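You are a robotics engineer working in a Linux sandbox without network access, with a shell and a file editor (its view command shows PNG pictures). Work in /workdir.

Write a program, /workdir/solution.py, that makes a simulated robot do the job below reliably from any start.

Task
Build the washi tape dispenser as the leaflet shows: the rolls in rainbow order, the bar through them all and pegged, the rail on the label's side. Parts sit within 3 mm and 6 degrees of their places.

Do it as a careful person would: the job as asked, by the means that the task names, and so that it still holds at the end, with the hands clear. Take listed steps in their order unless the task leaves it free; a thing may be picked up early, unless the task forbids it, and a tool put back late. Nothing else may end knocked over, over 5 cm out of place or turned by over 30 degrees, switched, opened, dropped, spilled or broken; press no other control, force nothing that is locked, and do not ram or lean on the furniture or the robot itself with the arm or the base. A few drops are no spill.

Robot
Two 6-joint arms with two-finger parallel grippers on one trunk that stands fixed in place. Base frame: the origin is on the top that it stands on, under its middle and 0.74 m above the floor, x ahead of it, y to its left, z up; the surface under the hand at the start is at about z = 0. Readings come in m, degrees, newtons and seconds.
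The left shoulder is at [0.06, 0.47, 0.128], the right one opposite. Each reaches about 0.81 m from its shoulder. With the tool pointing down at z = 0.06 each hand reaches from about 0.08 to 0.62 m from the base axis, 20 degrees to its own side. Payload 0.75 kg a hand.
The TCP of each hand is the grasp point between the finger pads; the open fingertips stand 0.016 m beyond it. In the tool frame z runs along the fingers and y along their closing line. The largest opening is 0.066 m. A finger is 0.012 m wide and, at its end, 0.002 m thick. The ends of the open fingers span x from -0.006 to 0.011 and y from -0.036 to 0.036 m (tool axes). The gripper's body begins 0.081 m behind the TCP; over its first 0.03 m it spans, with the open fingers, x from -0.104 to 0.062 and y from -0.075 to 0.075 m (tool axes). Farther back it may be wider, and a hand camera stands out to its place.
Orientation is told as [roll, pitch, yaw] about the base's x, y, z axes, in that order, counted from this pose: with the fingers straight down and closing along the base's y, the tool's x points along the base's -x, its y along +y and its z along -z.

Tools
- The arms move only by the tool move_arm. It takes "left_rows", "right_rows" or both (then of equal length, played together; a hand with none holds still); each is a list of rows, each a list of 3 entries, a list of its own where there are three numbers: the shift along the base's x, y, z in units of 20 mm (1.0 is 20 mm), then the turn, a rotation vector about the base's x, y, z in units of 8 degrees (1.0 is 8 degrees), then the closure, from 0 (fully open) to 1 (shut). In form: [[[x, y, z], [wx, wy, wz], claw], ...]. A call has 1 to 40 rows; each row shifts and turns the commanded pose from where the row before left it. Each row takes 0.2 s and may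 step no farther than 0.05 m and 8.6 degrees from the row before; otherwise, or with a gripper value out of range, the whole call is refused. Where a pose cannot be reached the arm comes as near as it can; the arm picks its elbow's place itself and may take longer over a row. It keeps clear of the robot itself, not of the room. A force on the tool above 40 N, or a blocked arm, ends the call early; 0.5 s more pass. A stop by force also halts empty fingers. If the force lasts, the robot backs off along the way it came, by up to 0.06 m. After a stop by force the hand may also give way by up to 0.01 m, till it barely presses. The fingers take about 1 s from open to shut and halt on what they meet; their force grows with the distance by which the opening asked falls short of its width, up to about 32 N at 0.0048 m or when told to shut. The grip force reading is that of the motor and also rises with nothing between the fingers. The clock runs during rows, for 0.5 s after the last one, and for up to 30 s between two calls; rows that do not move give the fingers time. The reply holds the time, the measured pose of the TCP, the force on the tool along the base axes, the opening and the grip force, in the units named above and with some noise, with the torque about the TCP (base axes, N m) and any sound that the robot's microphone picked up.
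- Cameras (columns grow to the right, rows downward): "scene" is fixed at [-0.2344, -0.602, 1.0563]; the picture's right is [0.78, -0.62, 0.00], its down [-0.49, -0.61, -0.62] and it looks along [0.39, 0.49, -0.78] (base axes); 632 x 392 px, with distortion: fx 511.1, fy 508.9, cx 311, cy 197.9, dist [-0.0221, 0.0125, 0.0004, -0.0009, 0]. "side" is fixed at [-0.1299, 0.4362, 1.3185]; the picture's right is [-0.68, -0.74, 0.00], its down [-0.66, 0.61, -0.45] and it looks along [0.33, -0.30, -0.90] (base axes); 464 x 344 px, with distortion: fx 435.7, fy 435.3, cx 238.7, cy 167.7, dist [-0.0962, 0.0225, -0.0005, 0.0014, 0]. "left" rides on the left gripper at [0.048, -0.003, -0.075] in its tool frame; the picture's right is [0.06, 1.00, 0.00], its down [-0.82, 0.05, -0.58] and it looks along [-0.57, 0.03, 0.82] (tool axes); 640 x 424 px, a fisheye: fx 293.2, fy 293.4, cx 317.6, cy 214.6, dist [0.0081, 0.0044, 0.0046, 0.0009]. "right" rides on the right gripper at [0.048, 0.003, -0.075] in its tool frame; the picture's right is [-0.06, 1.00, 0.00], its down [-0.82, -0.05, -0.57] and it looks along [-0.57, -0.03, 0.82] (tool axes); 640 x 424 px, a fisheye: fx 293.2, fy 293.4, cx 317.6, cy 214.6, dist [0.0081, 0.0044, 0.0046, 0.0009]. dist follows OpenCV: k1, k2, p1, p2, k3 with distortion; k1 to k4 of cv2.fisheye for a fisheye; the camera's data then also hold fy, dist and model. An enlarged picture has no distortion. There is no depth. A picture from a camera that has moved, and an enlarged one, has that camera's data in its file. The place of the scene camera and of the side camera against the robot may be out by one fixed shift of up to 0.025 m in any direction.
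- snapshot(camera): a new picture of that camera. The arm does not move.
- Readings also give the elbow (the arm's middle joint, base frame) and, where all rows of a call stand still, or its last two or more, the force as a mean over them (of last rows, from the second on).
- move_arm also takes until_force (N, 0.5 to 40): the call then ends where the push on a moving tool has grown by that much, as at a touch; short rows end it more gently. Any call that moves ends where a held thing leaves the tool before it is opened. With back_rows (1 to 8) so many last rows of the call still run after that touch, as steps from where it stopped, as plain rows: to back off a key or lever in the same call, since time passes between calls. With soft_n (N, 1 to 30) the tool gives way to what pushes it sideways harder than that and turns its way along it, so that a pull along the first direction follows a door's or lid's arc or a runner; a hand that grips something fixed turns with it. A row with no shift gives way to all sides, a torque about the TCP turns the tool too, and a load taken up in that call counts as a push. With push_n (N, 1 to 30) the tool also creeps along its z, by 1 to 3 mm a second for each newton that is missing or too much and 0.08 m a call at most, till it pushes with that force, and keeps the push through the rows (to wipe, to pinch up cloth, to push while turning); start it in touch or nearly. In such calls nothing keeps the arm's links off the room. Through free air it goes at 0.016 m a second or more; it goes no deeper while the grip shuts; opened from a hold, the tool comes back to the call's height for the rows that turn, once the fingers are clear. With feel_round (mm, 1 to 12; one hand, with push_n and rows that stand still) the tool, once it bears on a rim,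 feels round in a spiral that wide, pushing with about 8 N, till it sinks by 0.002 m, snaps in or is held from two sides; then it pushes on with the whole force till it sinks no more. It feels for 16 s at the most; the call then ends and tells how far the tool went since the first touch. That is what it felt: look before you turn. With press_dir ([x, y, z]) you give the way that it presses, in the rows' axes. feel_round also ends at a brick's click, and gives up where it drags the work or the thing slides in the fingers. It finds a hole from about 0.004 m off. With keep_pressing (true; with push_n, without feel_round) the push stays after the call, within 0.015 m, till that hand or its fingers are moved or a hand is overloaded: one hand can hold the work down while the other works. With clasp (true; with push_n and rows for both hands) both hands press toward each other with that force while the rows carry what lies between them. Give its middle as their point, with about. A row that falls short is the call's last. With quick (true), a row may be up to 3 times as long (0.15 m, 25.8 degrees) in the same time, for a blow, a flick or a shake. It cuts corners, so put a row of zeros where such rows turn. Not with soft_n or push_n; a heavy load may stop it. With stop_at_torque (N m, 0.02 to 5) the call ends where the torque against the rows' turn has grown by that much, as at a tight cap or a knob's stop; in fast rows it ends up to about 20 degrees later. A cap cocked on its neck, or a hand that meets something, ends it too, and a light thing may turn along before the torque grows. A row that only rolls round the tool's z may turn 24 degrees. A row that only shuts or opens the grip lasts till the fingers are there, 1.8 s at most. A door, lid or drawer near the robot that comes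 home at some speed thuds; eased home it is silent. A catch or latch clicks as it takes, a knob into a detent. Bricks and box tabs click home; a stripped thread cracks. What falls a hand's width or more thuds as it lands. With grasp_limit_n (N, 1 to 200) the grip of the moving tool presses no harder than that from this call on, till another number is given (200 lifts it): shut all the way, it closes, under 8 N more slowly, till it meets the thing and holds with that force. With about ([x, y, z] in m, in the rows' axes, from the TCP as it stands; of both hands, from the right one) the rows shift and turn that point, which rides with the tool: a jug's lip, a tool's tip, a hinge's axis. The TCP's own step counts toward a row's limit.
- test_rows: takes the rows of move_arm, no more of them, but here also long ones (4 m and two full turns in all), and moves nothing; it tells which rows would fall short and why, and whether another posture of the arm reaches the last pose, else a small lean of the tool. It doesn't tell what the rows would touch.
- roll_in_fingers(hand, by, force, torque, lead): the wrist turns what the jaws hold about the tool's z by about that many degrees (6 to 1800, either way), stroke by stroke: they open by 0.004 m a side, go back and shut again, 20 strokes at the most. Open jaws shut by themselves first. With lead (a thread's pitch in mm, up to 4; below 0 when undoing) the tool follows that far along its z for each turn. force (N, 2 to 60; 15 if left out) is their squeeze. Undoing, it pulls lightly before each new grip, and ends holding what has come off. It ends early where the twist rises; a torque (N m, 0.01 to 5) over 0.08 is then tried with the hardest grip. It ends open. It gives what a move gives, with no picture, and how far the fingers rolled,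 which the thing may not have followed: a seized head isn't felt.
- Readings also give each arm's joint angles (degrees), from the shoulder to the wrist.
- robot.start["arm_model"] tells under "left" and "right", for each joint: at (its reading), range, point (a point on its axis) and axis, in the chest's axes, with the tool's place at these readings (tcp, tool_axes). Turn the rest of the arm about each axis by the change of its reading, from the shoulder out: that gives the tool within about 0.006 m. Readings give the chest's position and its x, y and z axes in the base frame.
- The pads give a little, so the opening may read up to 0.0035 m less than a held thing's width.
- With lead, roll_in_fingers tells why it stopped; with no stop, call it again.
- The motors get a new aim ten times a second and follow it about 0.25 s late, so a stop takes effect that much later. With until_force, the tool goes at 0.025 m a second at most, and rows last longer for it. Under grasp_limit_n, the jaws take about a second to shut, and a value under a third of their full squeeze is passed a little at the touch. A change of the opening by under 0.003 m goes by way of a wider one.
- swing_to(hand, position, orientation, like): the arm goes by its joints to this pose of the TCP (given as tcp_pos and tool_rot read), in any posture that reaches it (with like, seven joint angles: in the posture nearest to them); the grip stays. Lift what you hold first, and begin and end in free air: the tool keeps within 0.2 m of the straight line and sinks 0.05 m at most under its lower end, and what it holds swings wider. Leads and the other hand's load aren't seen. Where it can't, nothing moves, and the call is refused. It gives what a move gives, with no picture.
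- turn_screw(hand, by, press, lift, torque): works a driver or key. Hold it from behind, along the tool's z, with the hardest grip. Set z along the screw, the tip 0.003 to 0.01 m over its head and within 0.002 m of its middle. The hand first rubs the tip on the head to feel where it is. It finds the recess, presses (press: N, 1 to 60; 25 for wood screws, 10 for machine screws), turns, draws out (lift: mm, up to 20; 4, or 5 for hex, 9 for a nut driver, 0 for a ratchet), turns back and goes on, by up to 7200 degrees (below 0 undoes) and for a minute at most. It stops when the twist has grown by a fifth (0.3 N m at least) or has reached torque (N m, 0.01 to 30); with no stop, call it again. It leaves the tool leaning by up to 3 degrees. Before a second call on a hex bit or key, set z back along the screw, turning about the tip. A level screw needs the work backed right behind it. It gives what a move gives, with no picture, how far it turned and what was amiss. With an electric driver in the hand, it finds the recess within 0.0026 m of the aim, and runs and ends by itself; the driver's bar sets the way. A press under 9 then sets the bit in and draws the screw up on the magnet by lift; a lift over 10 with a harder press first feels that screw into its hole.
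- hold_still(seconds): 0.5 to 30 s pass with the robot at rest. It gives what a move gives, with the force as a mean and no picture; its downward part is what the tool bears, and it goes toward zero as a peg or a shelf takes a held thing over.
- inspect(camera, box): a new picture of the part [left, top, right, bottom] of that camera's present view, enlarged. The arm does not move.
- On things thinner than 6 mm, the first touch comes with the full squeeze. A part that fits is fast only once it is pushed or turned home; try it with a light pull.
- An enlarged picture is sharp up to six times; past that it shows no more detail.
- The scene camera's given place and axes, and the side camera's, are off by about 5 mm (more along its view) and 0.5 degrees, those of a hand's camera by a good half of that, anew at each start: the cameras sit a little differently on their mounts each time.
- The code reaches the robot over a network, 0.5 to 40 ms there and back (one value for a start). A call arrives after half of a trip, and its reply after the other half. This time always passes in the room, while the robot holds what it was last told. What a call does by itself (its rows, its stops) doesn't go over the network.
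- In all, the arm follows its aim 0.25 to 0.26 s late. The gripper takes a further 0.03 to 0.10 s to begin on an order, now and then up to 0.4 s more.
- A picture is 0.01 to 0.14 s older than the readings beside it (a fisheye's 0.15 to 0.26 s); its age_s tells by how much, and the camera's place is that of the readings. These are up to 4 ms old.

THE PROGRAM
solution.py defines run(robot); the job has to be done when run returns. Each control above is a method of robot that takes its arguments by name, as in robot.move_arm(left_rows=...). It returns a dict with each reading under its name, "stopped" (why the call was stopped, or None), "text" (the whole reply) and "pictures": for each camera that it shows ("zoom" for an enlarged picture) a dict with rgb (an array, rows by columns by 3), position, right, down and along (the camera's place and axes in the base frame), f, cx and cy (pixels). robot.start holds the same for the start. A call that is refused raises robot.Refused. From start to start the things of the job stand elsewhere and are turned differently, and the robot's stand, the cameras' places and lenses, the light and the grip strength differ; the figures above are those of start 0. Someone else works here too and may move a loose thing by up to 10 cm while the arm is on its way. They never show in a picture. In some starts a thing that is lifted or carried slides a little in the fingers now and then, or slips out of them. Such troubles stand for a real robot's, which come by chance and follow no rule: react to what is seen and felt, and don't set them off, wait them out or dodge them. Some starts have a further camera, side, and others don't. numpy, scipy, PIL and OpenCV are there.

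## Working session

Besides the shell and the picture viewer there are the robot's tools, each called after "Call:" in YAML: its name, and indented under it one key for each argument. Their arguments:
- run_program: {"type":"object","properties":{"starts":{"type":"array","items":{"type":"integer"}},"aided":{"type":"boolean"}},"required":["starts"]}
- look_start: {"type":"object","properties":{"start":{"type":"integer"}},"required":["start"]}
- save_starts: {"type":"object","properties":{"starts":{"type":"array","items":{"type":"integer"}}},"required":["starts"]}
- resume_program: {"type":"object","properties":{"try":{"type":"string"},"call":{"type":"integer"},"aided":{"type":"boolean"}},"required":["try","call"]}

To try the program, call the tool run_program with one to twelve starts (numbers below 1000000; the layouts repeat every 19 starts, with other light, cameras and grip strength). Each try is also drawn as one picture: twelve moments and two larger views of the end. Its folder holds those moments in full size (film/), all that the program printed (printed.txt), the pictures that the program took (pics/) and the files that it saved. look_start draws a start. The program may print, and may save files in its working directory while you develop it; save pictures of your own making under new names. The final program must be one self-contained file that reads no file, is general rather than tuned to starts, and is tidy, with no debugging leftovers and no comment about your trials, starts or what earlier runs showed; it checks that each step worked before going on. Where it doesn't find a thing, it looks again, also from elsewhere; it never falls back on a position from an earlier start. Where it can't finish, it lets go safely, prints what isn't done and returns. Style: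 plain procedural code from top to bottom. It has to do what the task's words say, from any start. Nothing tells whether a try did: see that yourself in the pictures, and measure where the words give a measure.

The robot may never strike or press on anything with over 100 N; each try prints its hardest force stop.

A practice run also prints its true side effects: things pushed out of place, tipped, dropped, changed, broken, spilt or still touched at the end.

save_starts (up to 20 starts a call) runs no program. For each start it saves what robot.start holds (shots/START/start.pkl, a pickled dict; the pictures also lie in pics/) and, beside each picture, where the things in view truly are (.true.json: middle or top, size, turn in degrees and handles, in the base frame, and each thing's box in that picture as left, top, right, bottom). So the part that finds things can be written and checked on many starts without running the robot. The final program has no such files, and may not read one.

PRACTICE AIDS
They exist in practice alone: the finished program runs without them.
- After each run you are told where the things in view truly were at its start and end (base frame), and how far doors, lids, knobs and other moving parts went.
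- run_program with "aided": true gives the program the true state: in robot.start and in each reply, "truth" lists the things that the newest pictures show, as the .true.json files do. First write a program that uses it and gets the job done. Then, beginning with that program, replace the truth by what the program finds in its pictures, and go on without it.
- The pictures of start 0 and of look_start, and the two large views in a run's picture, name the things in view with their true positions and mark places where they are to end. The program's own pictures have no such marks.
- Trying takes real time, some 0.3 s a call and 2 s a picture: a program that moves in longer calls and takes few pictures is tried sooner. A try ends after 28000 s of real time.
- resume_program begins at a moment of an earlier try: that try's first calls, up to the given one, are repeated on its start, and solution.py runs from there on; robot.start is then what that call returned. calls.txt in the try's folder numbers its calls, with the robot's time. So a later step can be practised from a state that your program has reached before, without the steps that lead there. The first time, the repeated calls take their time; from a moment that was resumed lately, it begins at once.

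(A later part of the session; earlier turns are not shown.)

View /workdir/v/sc0.png

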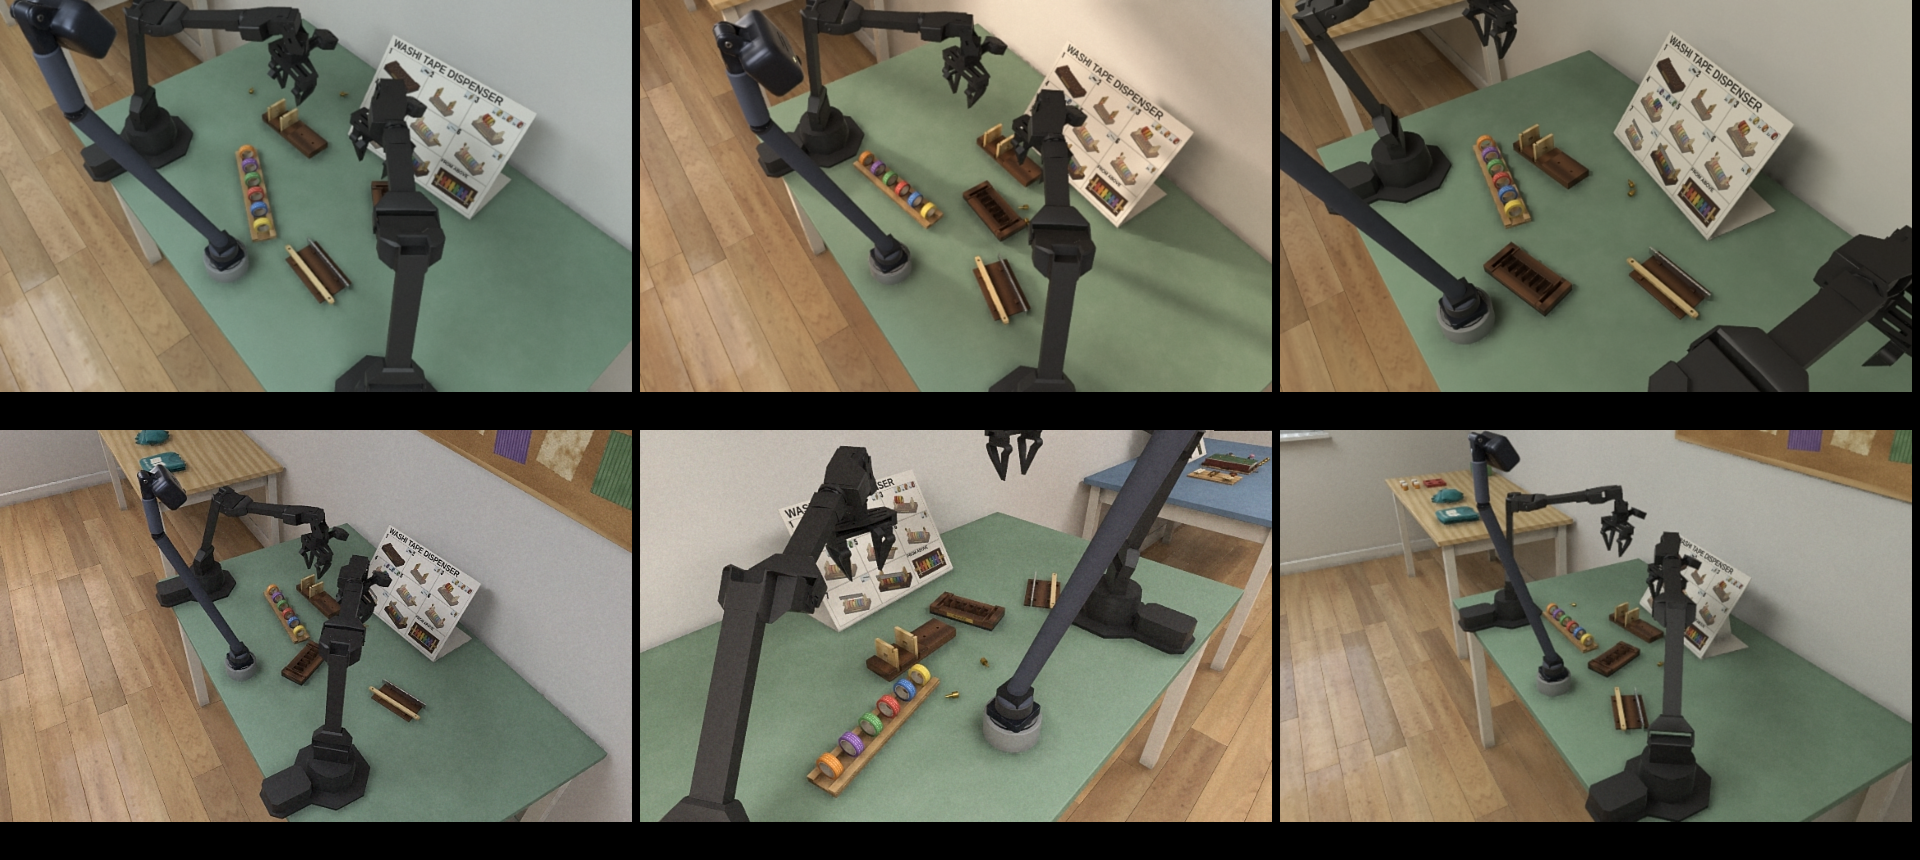

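View /workdir/v/sc1.png

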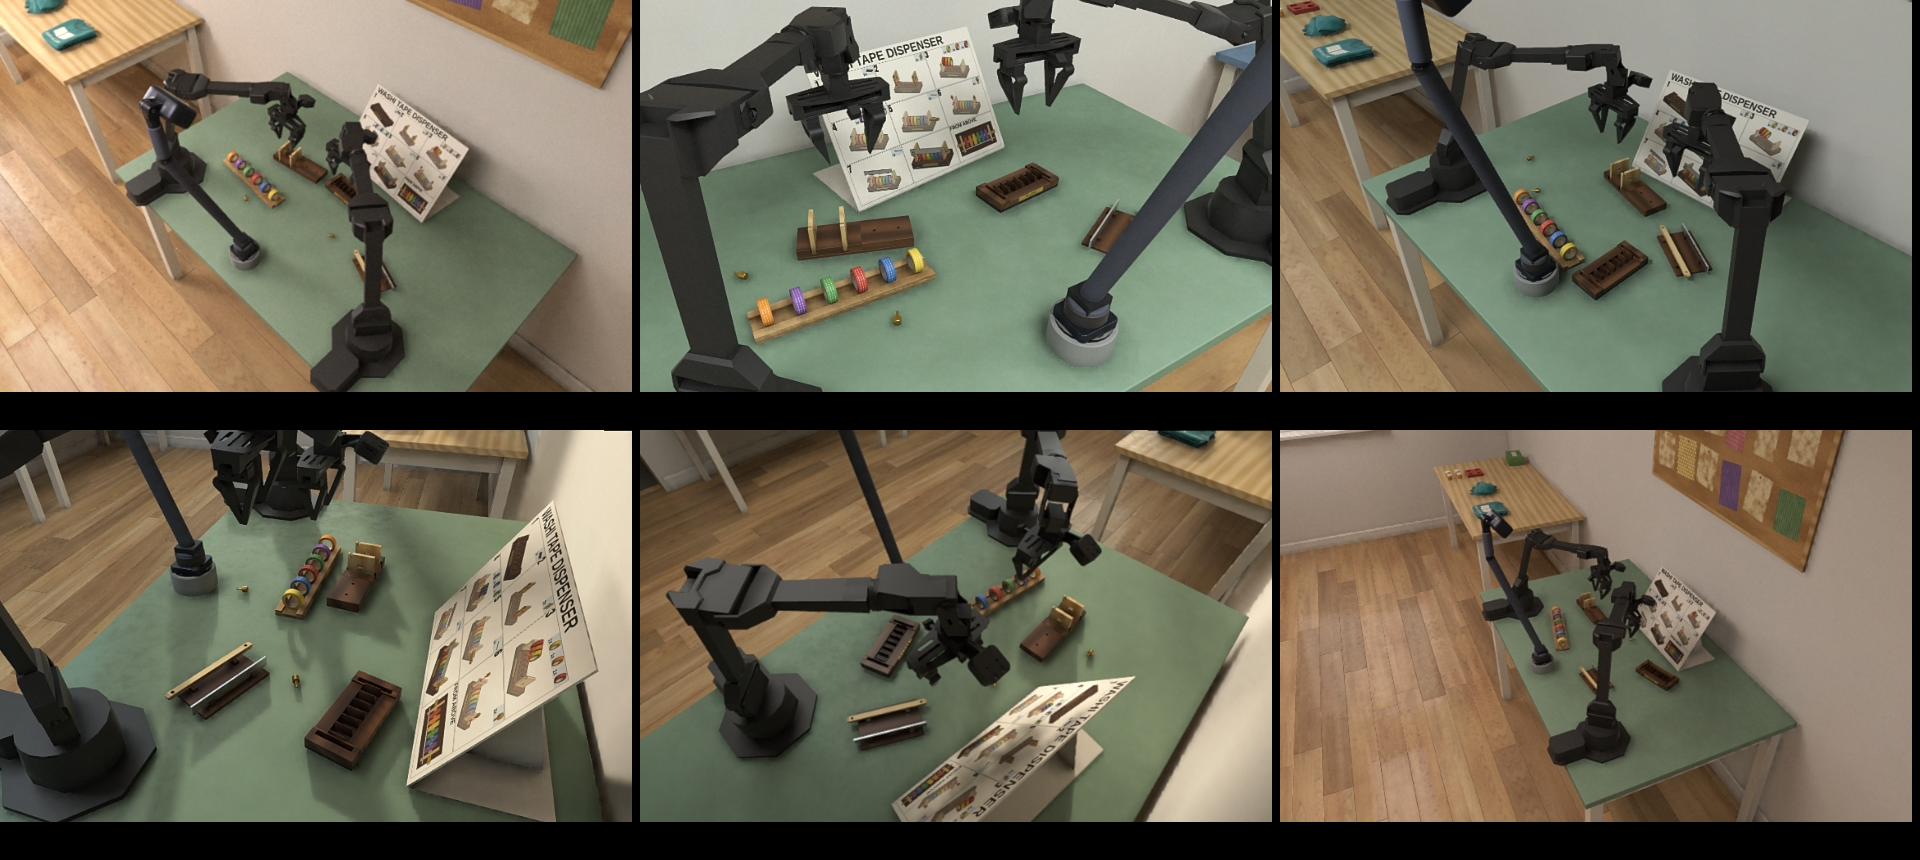

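View /workdir/v/sc2.png

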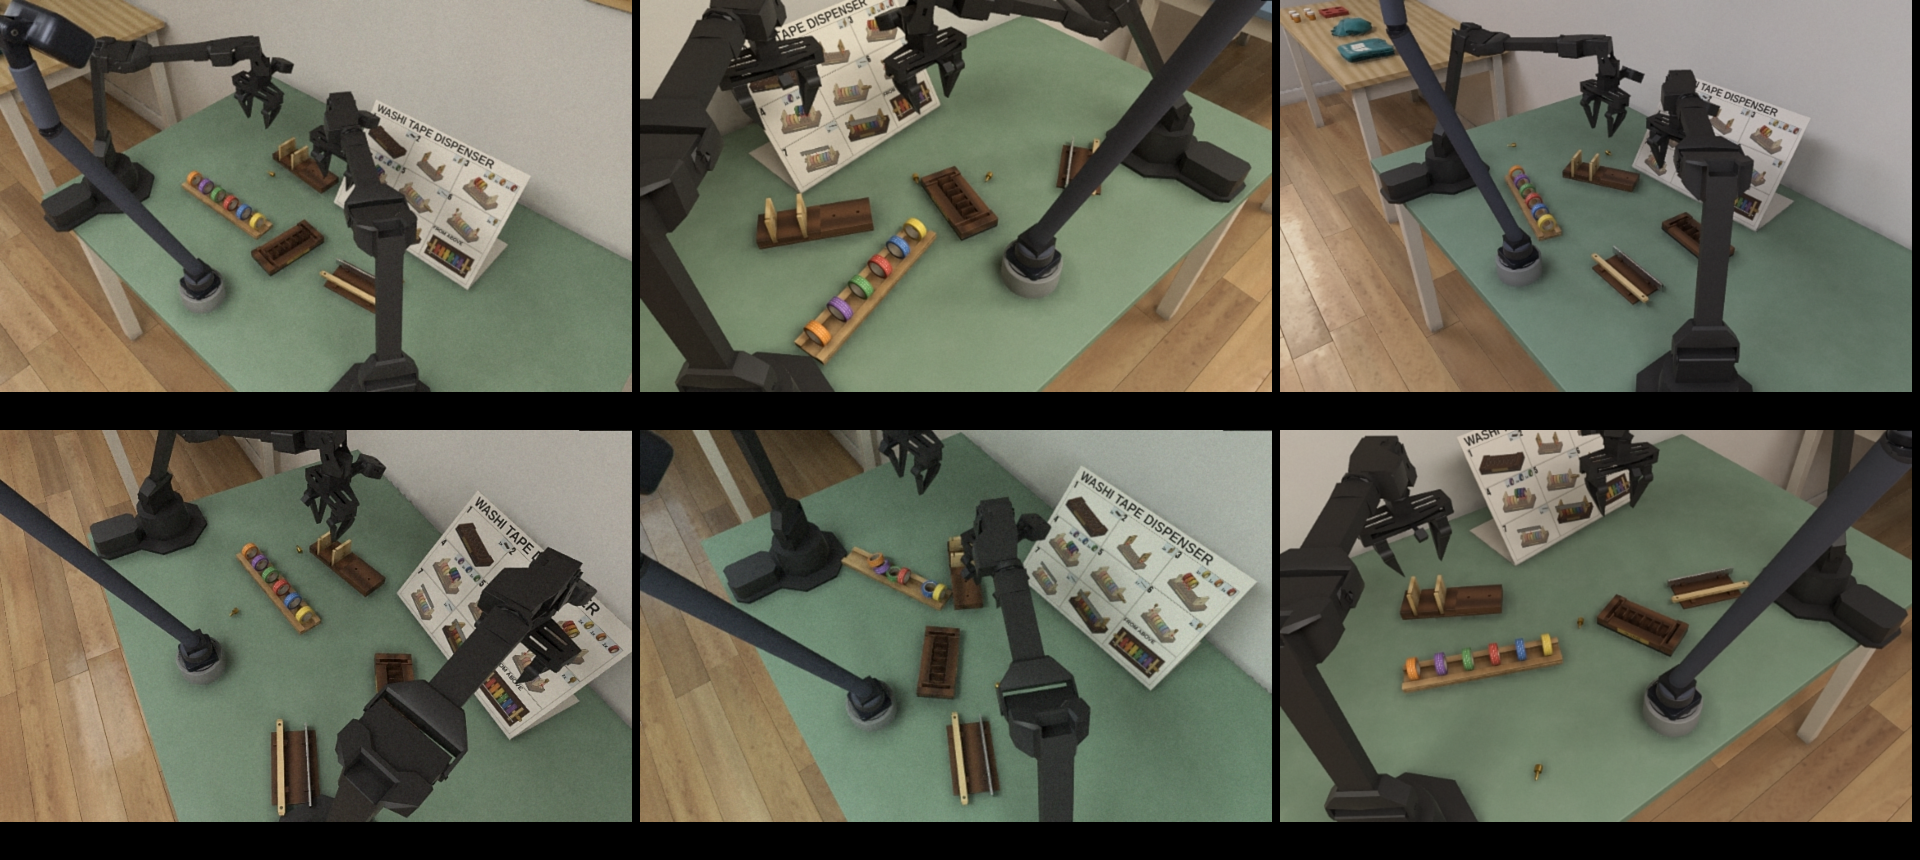

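```bash
cd /workdir && cat > alltruth.py <<'E'
import json,glob
for s in range(20):
    T={}
    for f in glob.glob(f'shots/{s}/pics/*.true.json'):
        for t in json.load(open(f))['things']:
            T[(t['name'],tuple(t['centre']))]=t
    print('---',s)
    for k in sorted(T):
        t=T[k]
        if 'tape roll' in k[0] and t['tilt']==90 and abs(t['centre'][2]-0.029)<0.002 and t['size'][0]==0.042: continue
        print('  ',t['name'],t['centre'],t['size'] if s<3 or k[0] not in('lock peg','end cheek','bar rest','parts holder') else '',t['yaw'],t['tilt'], {a:b for a,b in t.items() if a not in('name','centre','size','yaw','tilt','foot_top_z','box')} or '')
    print('   rolls',sum('tape roll' in k[0] for k in T), set(k[0] for k in T if 'tape' in k[0]))
E
python3 alltruth.py; python3 -c "import cv2,scipy,numpy;print(cv2.__version__,scipy.__version__,numpy.__version__)"; which gcc g++ cc
```

```text
--- 0
   bar rest [0.153, -0.148, 0.007] [0.14, 0.09, 0.014] -94.0 0 
   dispenser base [0.404, -0.126, 0.015] [0.17, 0.08, 0.03] 51.0 0 
   end cheek [0.386, 0.324, 0.035] [0.008, 0.06, 0.058] -87.0 0 
   end cheek [0.389, 0.269, 0.035] [0.008, 0.06, 0.058] -87.0 0 
   lock peg [0.4, 0.477, 0.006] [0.013, 0.013, 0.027] -46.0 90 
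   lock peg [0.612, 0.285, 0.006] [0.013, 0.013, 0.027] -123.0 90 
   notched rail [0.179, -0.149, 0.016] [0.16, 0.004, 0.02] -94.0 0 
   parts holder [0.39, 0.249, 0.011] [0.21, 0.07, 0.022] -87.0 0 
   roll holder [0.173, 0.135, 0.007] [0.3, 0.06, 0.014] -116.0 0 
   spindle bar [0.127, -0.146, 0.018] [0.182, 0.012, 0.008] -94.0 0 
   rolls 6 {'dotted tape roll'}
--- 1
   bar rest [0.183, -0.199, 0.007] [0.14, 0.09, 0.014] -105.0 0 
   dispenser base [0.303, -0.011, 0.015] [0.17, 0.08, 0.03] 89.0 0 
   end cheek [0.451, 0.187, 0.035] [0.008, 0.06, 0.058] -86.0 0 
   end cheek [0.454, 0.132, 0.035] [0.008, 0.06, 0.058] -86.0 0 
   lock peg [0.354, -0.09, 0.006] [0.013, 0.013, 0.027] 158.0 90 
   lock peg [0.378, -0.046, 0.006] [0.013, 0.013, 0.027] 62.0 90 
   notched rail [0.208, -0.205, 0.016] [0.16, 0.004, 0.02] -105.0 0 
   parts holder [0.456, 0.112, 0.011] [0.21, 0.07, 0.022] -86.0 0 
   roll holder [0.133, 0.195, 0.007] [0.3, 0.06, 0.014] -80.0 0 
   spindle bar [0.158, -0.192, 0.018] [0.182, 0.012, 0.008] -105.0 0 
   rolls 6 {'dotted tape roll'}
--- 2
   bar rest [0.365, -0.159, 0.007] [0.14, 0.09, 0.014] -84.0 0 
   dispenser base [0.139, 0.013, 0.015] [0.17, 0.08, 0.03] 105.0 0 
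   end cheek [0.358, 0.368, 0.035] [0.008, 0.06, 0.058] -81.0 0 
   end cheek [0.366, 0.314, 0.035] [0.008, 0.06, 0.058] -81.0 0 
   lock peg [0.467, 0.084, 0.006] [0.013, 0.013, 0.027] -78.0 90 
   lock peg [0.483, 0.111, 0.006] [0.013, 0.013, 0.027] -16.0 90 
   notched rail [0.391, -0.157, 0.016] [0.16, 0.004, 0.02] -84.0 0 
   parts holder [0.37, 0.294, 0.011] [0.21, 0.07, 0.022] -81.0 0 
   roll holder [0.231, 0.302, 0.007] [0.3, 0.06, 0.014] -102.0 0 
   spindle bar [0.339, -0.162, 0.018] [0.182, 0.012, 0.008] -84.0 0 
   rolls 6 {'dotted tape roll'}
--- 3
   bar rest [0.369, -0.356, 0.007]  -70.0 0 
   dispenser base [0.195, -0.084, 0.015] [0.17, 0.08, 0.03] -152.0 0 
   end cheek [0.388, 0.256, 0.035]  -84.0 0 
   end cheek [0.394, 0.201, 0.035]  -84.0 0 
   lock peg [0.376, -0.11, 0.006]  -7.0 90 
   lock peg [0.464, -0.025, 0.006]  -118.0 90 
   notched rail [0.393, -0.348, 0.016] [0.16, 0.004, 0.02] -70.0 0 
   parts holder [0.396, 0.181, 0.011]  -84.0 0 
   roll holder [0.245, 0.166, 0.007] [0.3, 0.06, 0.014] -94.0 0 
   spindle bar [0.344, -0.365, 0.018] [0.182, 0.012, 0.008] -70.0 0 
   rolls 6 {'dotted tape roll'}
--- 4
   dispenser base [0.313, -0.224, 0.015] [0.17, 0.08, 0.03] -164.0 0 
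   end cheek [0.291, 0.043, 0.035]  -86.0 0 
   end cheek [0.295, -0.012, 0.035]  -86.0 0 
   leaflet [0.587, -0.157, 0.133] [0.42, 0.193, 0.265] -85.0 0 
   lock peg [0.133, 0.013, 0.006]  -31.0 90 
   lock peg [0.152, -0.105, 0.006]  71.0 90 
   notched rail [0.257, -0.426, 0.016] [0.16, 0.004, 0.02] -58.0 0 
   parts holder [0.296, -0.031, 0.011]  -86.0 0 
   roll holder [0.171, 0.155, 0.007] [0.3, 0.06, 0.014] -76.0 0 
   spindle bar [0.213, -0.453, 0.018] [0.182, 0.012, 0.008] -58.0 0 
   rolls 6 {'dotted tape roll'}
--- 5
   dispenser base [0.226, 0.023, 0.015] [0.17, 0.08, 0.03] -160.0 0 
   end cheek [0.391, 0.241, 0.035]  -81.0 0 
   end cheek [0.4, 0.187, 0.035]  -81.0 0 
   leaflet [0.593, 0.095, 0.133] [0.42, 0.193, 0.265] -96.0 0 
   lock peg [0.288, 0.423, 0.006]  41.0 90 
   lock peg [0.344, -0.065, 0.006]  -73.0 90 
   notched rail [0.153, -0.221, 0.016] [0.16, 0.004, 0.02] -116.0 0 
   parts holder [0.403, 0.167, 0.011]  -81.0 0 
   roll holder [0.187, 0.263, 0.007] [0.3, 0.06, 0.014] -89.0 0 
   spindle bar [0.106, -0.198, 0.018] [0.182, 0.012, 0.008] -116.0 0 
   rolls 6 {'dotted tape roll'}
--- 6
   bar rest [0.249, -0.329, 0.007]  -114.0 0 
   dispenser base [0.434, -0.052, 0.015] [0.17, 0.08, 0.03] -93.0 0 
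   end cheek [0.399, 0.25, 0.035]  -83.0 0 
   end cheek [0.405, 0.195, 0.035]  -83.0 0 
   lock peg [0.161, 0.193, 0.006]  -39.0 90 
   lock peg [0.255, -0.133, 0.006]  40.0 90 
   notched rail [0.273, -0.339, 0.016] [0.16, 0.004, 0.02] -114.0 0 
   parts holder [0.408, 0.175, 0.011]  -83.0 0 
   roll holder [0.234, 0.241, 0.007] [0.3, 0.06, 0.014] -94.0 0 
   spindle bar [0.226, -0.318, 0.018] [0.182, 0.012, 0.008] -114.0 0 
   rolls 6 {'dotted tape roll'}
--- 7
   bar rest [0.164, -0.237, 0.007]  -63.0 0 
   dispenser base [0.377, -0.155, 0.015] [0.17, 0.08, 0.03] -82.0 0 
   end cheek [0.389, 0.23, 0.035]  -108.0 0 
   end cheek [0.406, 0.283, 0.035]  -108.0 0 
   lock peg [0.169, 0.224, 0.006]  -116.0 90 
   lock peg [0.387, 0.419, 0.006]  -48.0 90 
   notched rail [0.187, -0.225, 0.016] [0.16, 0.004, 0.02] -63.0 0 
   parts holder [0.383, 0.211, 0.011]  -108.0 0 
   roll holder [0.254, 0.278, 0.007] [0.3, 0.06, 0.014] -91.0 0 
   spindle bar [0.14, -0.249, 0.018] [0.182, 0.012, 0.008] -63.0 0 
   rolls 6 {'dotted tape roll'}
--- 8
   bar rest [0.32, -0.164, 0.007]  -118.0 0 
   dispenser base [0.144, -0.093, 0.015] [0.17, 0.08, 0.03] -179.0 0 
   end cheek [0.408, 0.108, 0.035]  -101.0 0 
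   end cheek [0.418, 0.162, 0.035]  -101.0 0 
   lock peg [0.199, 0.273, 0.006]  47.0 90 
   lock peg [0.288, 0.416, 0.006]  -88.0 90 
   notched rail [0.343, -0.176, 0.016] [0.16, 0.004, 0.02] -118.0 0 
   parts holder [0.404, 0.089, 0.011]  -101.0 0 
   roll holder [0.116, 0.125, 0.007] [0.3, 0.06, 0.014] -99.0 0 
   spindle bar [0.298, -0.152, 0.018] [0.182, 0.012, 0.008] -118.0 0 
   rolls 6 {'dotted tape roll'}
--- 9
   bar rest [0.195, -0.272, 0.007]  -115.0 0 
   dispenser base [0.433, -0.29, 0.015] [0.17, 0.08, 0.03] -106.0 0 
   end cheek [0.351, 0.122, 0.035]  -95.0 0 
   end cheek [0.356, 0.177, 0.035]  -95.0 0 
   lock peg [0.113, 0.003, 0.006]  98.0 90 
   lock peg [0.318, -0.237, 0.006]  -156.0 90 
   notched rail [0.218, -0.283, 0.016] [0.16, 0.004, 0.02] -115.0 0 
   parts holder [0.35, 0.102, 0.011]  -95.0 0 
   roll holder [0.245, 0.09, 0.007] [0.3, 0.06, 0.014] -91.0 0 
   spindle bar [0.172, -0.261, 0.018] [0.182, 0.012, 0.008] -115.0 0 
   rolls 6 {'dotted tape roll'}
--- 10
   dispenser base [0.126, -0.153, 0.015] [0.17, 0.08, 0.03] 109.0 0 
   end cheek [0.404, 0.198, 0.035]  -90.0 0 
   end cheek [0.405, 0.253, 0.035]  -90.0 0 
   leaflet [0.539, -0.211, 0.133] [0.42, 0.193, 0.265] -98.0 0 
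   lock peg [0.389, -0.052, 0.006]  -142.0 90 
   lock peg [0.515, 0.178, 0.006]  173.0 90 
   notched rail [0.305, -0.309, 0.016] [0.16, 0.004, 0.02] -122.0 0 
   parts holder [0.404, 0.178, 0.011]  -90.0 0 
   roll holder [0.222, 0.182, 0.007] [0.3, 0.06, 0.014] -100.0 0 
   spindle bar [0.261, -0.282, 0.018] [0.182, 0.012, 0.008] -122.0 0 
   rolls 6 {'dotted tape roll'}
--- 11
   bar rest [0.175, -0.173, 0.007]  -85.0 0 
   dispenser base [0.418, -0.256, 0.015] [0.17, 0.08, 0.03] -69.0 0 
   end cheek [0.359, 0.368, 0.035]  -89.0 0 
   end cheek [0.36, 0.313, 0.035]  -89.0 0 
   lock peg [0.425, 0.117, 0.006]  175.0 90 
   lock peg [0.438, 0.004, 0.006]  -115.0 90 
   notched rail [0.201, -0.171, 0.016] [0.16, 0.004, 0.02] -85.0 0 
   parts holder [0.361, 0.293, 0.011]  -89.0 0 
   roll holder [0.16, 0.212, 0.007] [0.3, 0.06, 0.014] -105.0 0 
   spindle bar [0.15, -0.175, 0.018] [0.182, 0.012, 0.008] -85.0 0 
   rolls 6 {'dotted tape roll'}
--- 12
   dispenser base [0.23, -0.048, 0.015] [0.17, 0.08, 0.03] -8.0 0 
   end cheek [0.479, 0.149, 0.035]  -94.0 0 
   end cheek [0.483, 0.204, 0.035]  -94.0 0 
   leaflet [0.525, -0.235, 0.133] [0.42, 0.193, 0.265] -91.0 0 
   lock peg [0.331, -0.317, 0.006]  94.0 90 
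   lock peg [0.397, 0.187, 0.006]  4.0 90 
   notched rail [0.288, -0.246, 0.016] [0.16, 0.004, 0.02] -81.0 0 
   parts holder [0.478, 0.129, 0.011]  -94.0 0 
   roll holder [0.223, 0.185, 0.007] [0.3, 0.06, 0.014] -88.0 0 
   spindle bar [0.237, -0.253, 0.018] [0.182, 0.012, 0.008] -81.0 0 
   rolls 6 {'dotted tape roll'}
--- 13
   dispenser base [0.208, -0.013, 0.015] [0.17, 0.08, 0.03] 169.0 0 
   end cheek [0.347, 0.247, 0.035]  -117.0 0 
   end cheek [0.372, 0.296, 0.035]  -117.0 0 
   leaflet [0.561, 0.018, 0.133] [0.42, 0.193, 0.265] -81.0 0 
   lock peg [0.225, -0.111, 0.006]  26.0 90 
   lock peg [0.317, 0.008, 0.006]  64.0 90 
   notched rail [0.142, -0.271, 0.016] [0.16, 0.004, 0.02] -55.0 0 
   parts holder [0.338, 0.229, 0.011]  -117.0 0 
   roll holder [0.154, 0.225, 0.007] [0.3, 0.06, 0.014] -73.0 0 
   spindle bar [0.099, -0.301, 0.018] [0.182, 0.012, 0.008] -55.0 0 
   rolls 6 {'dotted tape roll'}
--- 14
   bar rest [0.176, -0.164, 0.007]  -91.0 0 
   dispenser base [0.391, -0.175, 0.015] [0.17, 0.08, 0.03] 85.0 0 
   end cheek [0.35, 0.252, 0.035]  -60.0 0 
   end cheek [0.378, 0.205, 0.035]  -60.0 0 
   lock peg [0.284, 0.504, 0.006]  62.0 90 
   lock peg [0.493, 0.276, 0.006]  177.0 90 
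   notched rail [0.202, -0.164, 0.016] [0.16, 0.004, 0.02] -91.0 0 
   parts holder [0.388, 0.187, 0.011]  -60.0 0 
   roll holder [0.158, 0.199, 0.007] [0.3, 0.06, 0.014] -105.0 0 
   spindle bar [0.15, -0.164, 0.018] [0.182, 0.012, 0.008] -91.0 0 
   rolls 6 {'dotted tape roll'}
--- 15
   dispenser base [0.341, -0.254, 0.015] [0.17, 0.08, 0.03] -119.0 0 
   end cheek [0.411, 0.182, 0.035]  -76.0 0 
   end cheek [0.424, 0.128, 0.035]  -76.0 0 
   leaflet [0.587, -0.24, 0.133] [0.42, 0.193, 0.265] -91.0 0 
   lock peg [0.113, 0.1, 0.006]  112.0 90 
   lock peg [0.346, 0.219, 0.006]  -4.0 90 
   notched rail [0.105, -0.307, 0.016] [0.16, 0.004, 0.02] -114.0 0 
   parts holder [0.429, 0.109, 0.011]  -76.0 0 
   roll holder [0.236, 0.125, 0.007] [0.3, 0.06, 0.014] -82.0 0 
   spindle bar [0.057, -0.286, 0.018] [0.182, 0.012, 0.008] -114.0 0 
   rolls 6 {'dotted tape roll'}
--- 16
   bar rest [0.111, -0.203, 0.007]  -119.0 0 
   dispenser base [0.176, 0.01, 0.015] [0.17, 0.08, 0.03] 50.0 0 
   dotted tape roll [0.203, 0.338, 0.03] [0.042, 0.042, 0.015] -152.0 152 
   dotted tape roll [0.205, 0.312, 0.027] [0.042, 0.042, 0.015] 74.0 150 
   dotted tape roll [0.222, 0.276, 0.022] [0.042, 0.042, 0.015] 97.0 177 
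   dotted tape roll [0.268, 0.186, 0.022] [0.042, 0.042, 0.015] 79.0 180 
   end cheek [0.38, 0.204, 0.035]  -120.0 0 
   end cheek [0.408, 0.251, 0.035]  -120.0 0 
   lock peg [0.244, -0.115, 0.014]  37.0 0 
   lock peg [0.3, -0.094, 0.014]  -8.0 0 
   notched rail [0.134, -0.215, 0.016] [0.16, 0.004, 0.02] -119.0 0 
   parts holder [0.371, 0.186, 0.011]  -120.0 0 
   roll holder [0.223, 0.277, 0.007] [0.3, 0.06, 0.014] -65.0 0 
   spindle bar [0.088, -0.19, 0.018] [0.182, 0.012, 0.008] -119.0 0 
   rolls 6 {'dotted tape roll'}
--- 17
   bar rest [0.196, -0.275, 0.007]  -109.0 0 
   dispenser base [0.187, -0.088, 0.015] [0.17, 0.08, 0.03] -158.0 0 
   end cheek [0.489, 0.216, 0.035]  -121.0 0 
   end cheek [0.517, 0.263, 0.035]  -121.0 0 
   lock peg [0.038, 0.253, 0.006]  47.0 90 
   lock peg [0.269, 0.01, 0.006]  47.0 90 
   notched rail [0.22, -0.284, 0.016] [0.16, 0.004, 0.02] -109.0 0 
   parts holder [0.479, 0.198, 0.011]  -121.0 0 
   roll holder [0.29, 0.223, 0.007] [0.3, 0.06, 0.014] -112.0 0 
   spindle bar [0.171, -0.267, 0.018] [0.182, 0.012, 0.008] -109.0 0 
   rolls 6 {'dotted tape roll'}
--- 18
   bar rest [0.144, -0.251, 0.007]  -98.0 0 
   dispenser base [0.322, -0.129, 0.015] [0.17, 0.08, 0.03] -90.0 0 
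   end cheek [0.378, 0.159, 0.035]  -95.0 0 
   end cheek [0.382, 0.213, 0.035]  -95.0 0 
   lock peg [0.139, 0.088, 0.006]  16.0 90 
   lock peg [0.378, 0.0, 0.006]  21.0 90 
   notched rail [0.17, -0.254, 0.016] [0.16, 0.004, 0.02] -98.0 0 
   parts holder [0.376, 0.139, 0.011]  -95.0 0 
   roll holder [0.257, 0.145, 0.007] [0.3, 0.06, 0.014] -93.0 0 
   spindle bar [0.118, -0.247, 0.018] [0.182, 0.012, 0.008] -98.0 0 
   rolls 6 {'dotted tape roll'}
--- 19
   bar rest [0.153, -0.148, 0.007]  -94.0 0 
   dispenser base [0.404, -0.126, 0.015] [0.17, 0.08, 0.03] 51.0 0 
   end cheek [0.386, 0.324, 0.035]  -87.0 0 
   end cheek [0.389, 0.269, 0.035]  -87.0 0 
   lock peg [0.4, 0.477, 0.006]  -46.0 90 
   lock peg [0.612, 0.285, 0.006]  -123.0 90 
   notched rail [0.179, -0.149, 0.016] [0.16, 0.004, 0.02] -94.0 0 
   parts holder [0.39, 0.249, 0.011]  -87.0 0 
   roll holder [0.173, 0.135, 0.007] [0.3, 0.06, 0.014] -116.0 0 
   spindle bar [0.128, -0.146, 0.018] [0.182, 0.012, 0.008] -94.0 0 
   rolls 6 {'dotted tape roll'}
4.12.0 1.16.1 2.3.5which: no gcc in (/usr/local/sbin:/usr/local/bin:/usr/sbin:/usr/bin:/sbin:/bin)
which: no g++ in (/usr/local/sbin:/usr/local/bin:/usr/sbin:/usr/bin:/sbin:/bin)
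which: no cc in (/usr/local/sbin:/usr/local/bin:/usr/sbin:/usr/bin:/sbin:/bin)
```

```bash
cd /workdir && cat > solution.py <<'E'
import numpy as np, time
from PIL import Image
def run(robot):
    def z(cam,box,name):
        t=time.time()
        r=robot.inspect(camera=cam,box=box)
        p=r['pictures']['zoom']
        print(name,{k:v for k,v in p.items() if k!='rgb'},p['rgb'].shape,time.time()-t, list(r.keys()))
        print(r['text'])
        Image.fromarray(p['rgb']).save(name+'.png')
    z('scene',[330,25,520,245],'leaf')
    z('scene',[360,45,470,135],'leaf1')
    z('scene',[410,85,515,175],'leaf2')
    z('scene',[335,80,440,190],'leaf3')
    z('scene',[380,140,485,240],'leaf4')
    z('scene',[195,235,305,320],'base')
    z('scene',[225,115,325,195],'holder')
    z('scene',[340,240,440,325],'rest')
    z('scene',[180,130,280,230],'rolls')
    z('scene',[330,170,375,205],'pegs')
    print([m for m in dir(robot) if not m.startswith('_')])
E
```

```text
(no output)
```

Call:
run_program:
  starts: [2]
  aided: true

```text
start 2: the program ran to its end; ended at 2 s after 10 calls; force stops 0; side effects: none; picture: runs/002_start2/film.png
truly, at the start (base frame, m): dispenser base middle [0.139, 0.013, 0.015], turned 105.0 degrees; dotted tape roll middle [0.227, 0.277, 0.029], turned 168.0 degrees; dotted tape roll middle [0.259, 0.424, 0.029], turned 168.0 degrees; dotted tape roll middle [0.205, 0.179, 0.029], turned 168.0 degrees; dotted tape roll middle [0.237, 0.326, 0.029], turned 168.0 degrees; dotted tape roll middle [0.216, 0.228, 0.029], turned 168.0 degrees; dotted tape roll middle [0.248, 0.375, 0.029], turned 168.0 degrees; end cheek middle [0.358, 0.368, 0.035], turned -81.0 degrees; lock peg middle [0.467, 0.084, 0.006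], turned -78.0 degrees; end cheek middle [0.366, 0.314, 0.035], turned -81.0 degrees; lock peg middle [0.483, 0.111, 0.006], turned -16.0 degrees; spindle bar middle [0.339, -0.162, 0.018], turned -84.0 degrees; notched rail middle [0.391, -0.157, 0.016], turned -84.0 degrees; parts holder middle [0.37, 0.294, 0.011], turned -81.0 degrees; roll holder middle [0.231, 0.302, 0.007], turned -102.0 degrees; bar rest middle [0.365, -0.159, 0.007], turned -84.0 degrees
truly, at the end (base frame, m): dispenser base middle [0.139, 0.013, 0.015], turned 105.0 degrees; dotted tape roll middle [0.227, 0.277, 0.029], turned 168.0 degrees; dotted tape roll middle [0.259, 0.424, 0.029], turned 168.0 degrees; dotted tape roll middle [0.205, 0.179, 0.029], turned 168.0 degrees; dotted tape roll middle [0.237, 0.326, 0.029], turned 168.0 degrees; dotted tape roll middle [0.216, 0.228, 0.029], turned 168.0 degrees; dotted tape roll middle [0.248, 0.375, 0.029], turned 168.0 degrees; end cheek middle [0.358, 0.368, 0.035], turned -81.0 degrees; lock peg middle [0.467, 0.084, 0.006], turned -78.0 degrees; end cheek middle [0.366, 0.314, 0.035], turned -81.0 degrees; lock peg middle [0.483, 0.111, 0.006], turned -16.0 degrees; spindle bar middle [0.339, -0.162, 0.018], turned -84.0 degrees; notched rail middle [0.391, -0.157, 0.016], turned -84.0 degrees; parts holder middle [0.37, 0.294, 0.011], turned -81.0 degrees; roll holder middle [0.231, 0.302, 0.007], turned -102.0 degrees; bar rest middle [0.365, -0.159, 0.007], turned -84.0 degrees
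af4 {'position': array([-0.0905, -0.5453,  0.855 ]), 'right': array([ 0.815 , -0.5794,  0.    ]), 'down': array([-0.4136, -0.5817, -0.7004]), 'along': array([ 0.4059,  0.5709, -0.7137]), 'f': 1943.4, 'cx': -155.0, 'cy': 225.5, 'age_s': 0.07} (389, 632, 3) 0.5297031402587891 ['stopped', 'text', '3.86 times; it has an f, cx and cy of its own', 'truth', 'pictures']
3.86 times; it has an f, cx and cy of its own
base {'position': array([-0.0905, -0.5453,  0.855 ]), 'right': array([ 0.815 , -0.5794,  0.    ]), 'down': array([-0.4136, -0.5817, -0.7004]), 'along': array([ 0.4059,  0.5709, -0.7137]), 'f': 2289.4, 'cx': 594.0, 'cy': -169.5, 'age_s': 0.087} (389, 632, 3) 0.5735385417938232 ['stopped', 'text', '4.55 times; it has an f, cx and cy of its own', 'truth', 'pictures']
4.55 times; it has an f, cx and cy of its own
holder {'position': array([-0.0905, -0.5453,  0.855 ]), 'right': array([ 0.815 , -0.5794,  0.    ]), 'down': array([-0.4136, -0.5817, -0.7004]), 'along': array([ 0.4059,  0.5709, -0.7137]), 'f': 2434.7, 'cx': 490.3, 'cy': 403.3, 'age_s': 0.066} (389, 632, 3) 0.5951228141784668 ['stopped', 'text', '4.84 times; it has an f, cx and cy of its own', 'truth', 'pictures']
4.84 times; it has an f, cx and cy of its own
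rest {'position': array([-0.0905, -0.5453,  0.855 ]), 'right': array([ 0.815 , -0.5794,  0.    ]), 'down': array([-0.4136, -0.5817, -0.7004]), 'along': array([ 0.4059,  0.5709, -0.7137]), 'f': 2287.2, 'cx': -44.3, 'cy': -192.6, 'age_s': 0.112} (389, 632, 3) 0.5629808902740479 ['stopped', 'text', '4.55 times; it has an f, cx and cy of its own', 'truth', 'pictures']
4.55 times; it has an f, cx and cy of its own
rolls {'position': array([-0.0905, -0.5453,  0.855 ]), 'right': array([ 0.815 , -0.5794,  0.    ]), 'down': array([-0.4136, -0.5817, -0.7004]), 'along': array([ 0.4059,  0.5709, -0.7137]), 'f': 1946.6, 'cx': 629.7, 'cy': 264.4, 'age_s': 0.082} (389, 632, 3) 0.5843930244445801 ['stopped', 'text', '3.87 times; it has an f, cx and cy of its own', 'truth', 'pictures']
3.87 times; it has an f, cx and cy of its own
pegs {'position': array([-0.0905, -0.5453,  0.855 ]), 'right': array([ 0.815 , -0.5794,  0.    ]), 'down': array([-0.4136, -0.5817, -0.7004]), 'along': array([ 0.4059,  0.5709, -0.7137]), 'f': 5557.8, 'cx': -143.1, 'cy': 310.2, 'age_s': 0.062} (389, 632, 3) 0.5868387222290039 ['stopped', 'text', '11.05 times; it has an f, cx and cy of its own', 'truth', 'pictures']
11.05 times; it has an f, cx and cy of its own
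['Refused', 'start']
```

```bash
cd /workdir && ls -R runs/002_start2 | head -60; cd runs/002_start2; python3 -c "
from PIL import Image
for nm,L in (('a',['leaf1','leaf2','leaf3','leaf4']),('b',['base','holder','rest','rolls','pegs','leaf'])):
    W=Image.new('RGB',(632*2,389*((len(L)+1)//2)))
    for i,n in enumerate(L): W.paste(Image.open(n+'.png'),((i%2)*632,(i//2)*389))
    W=W.resize((int(W.width*1.5),int(W.height*1.5)),Image.LANCZOS)
    W.save('/workdir/v/'+nm+'.png')
"
```

```text
runs/002_start2:
base.png
calls.txt
film
film.png
holder.png
leaf.png
leaf1.png
leaf2.png
leaf3.png
leaf4.png
pegs.png
pics
printed.txt
rest.png
rolls.png
solution.py

runs/002_start2/film:
00_0s.png
01_0s.png
02_0s.png
03_0s.png
04_0s.png
05_0s.png
06_2s.png
07_2s.png
08_2s.png
09_2s.png
10_2s.png
11_2s.png

runs/002_start2/pics:
000_left.json
000_left.png
000_right.json
000_right.png
000_scene.json
000_scene.png
000_side.json
000_side.png
001_zoom.json
001_zoom.png
002_zoom.json
002_zoom.png
003_zoom.json
003_zoom.png
004_zoom.json
004_zoom.png
005_zoom.json
005_zoom.png
006_zoom.json
006_zoom.png
007_zoom.json
007_zoom.png
008_zoom.json
008_zoom.png
009_zoom.json
009_zoom.png
010_zoom.json
```

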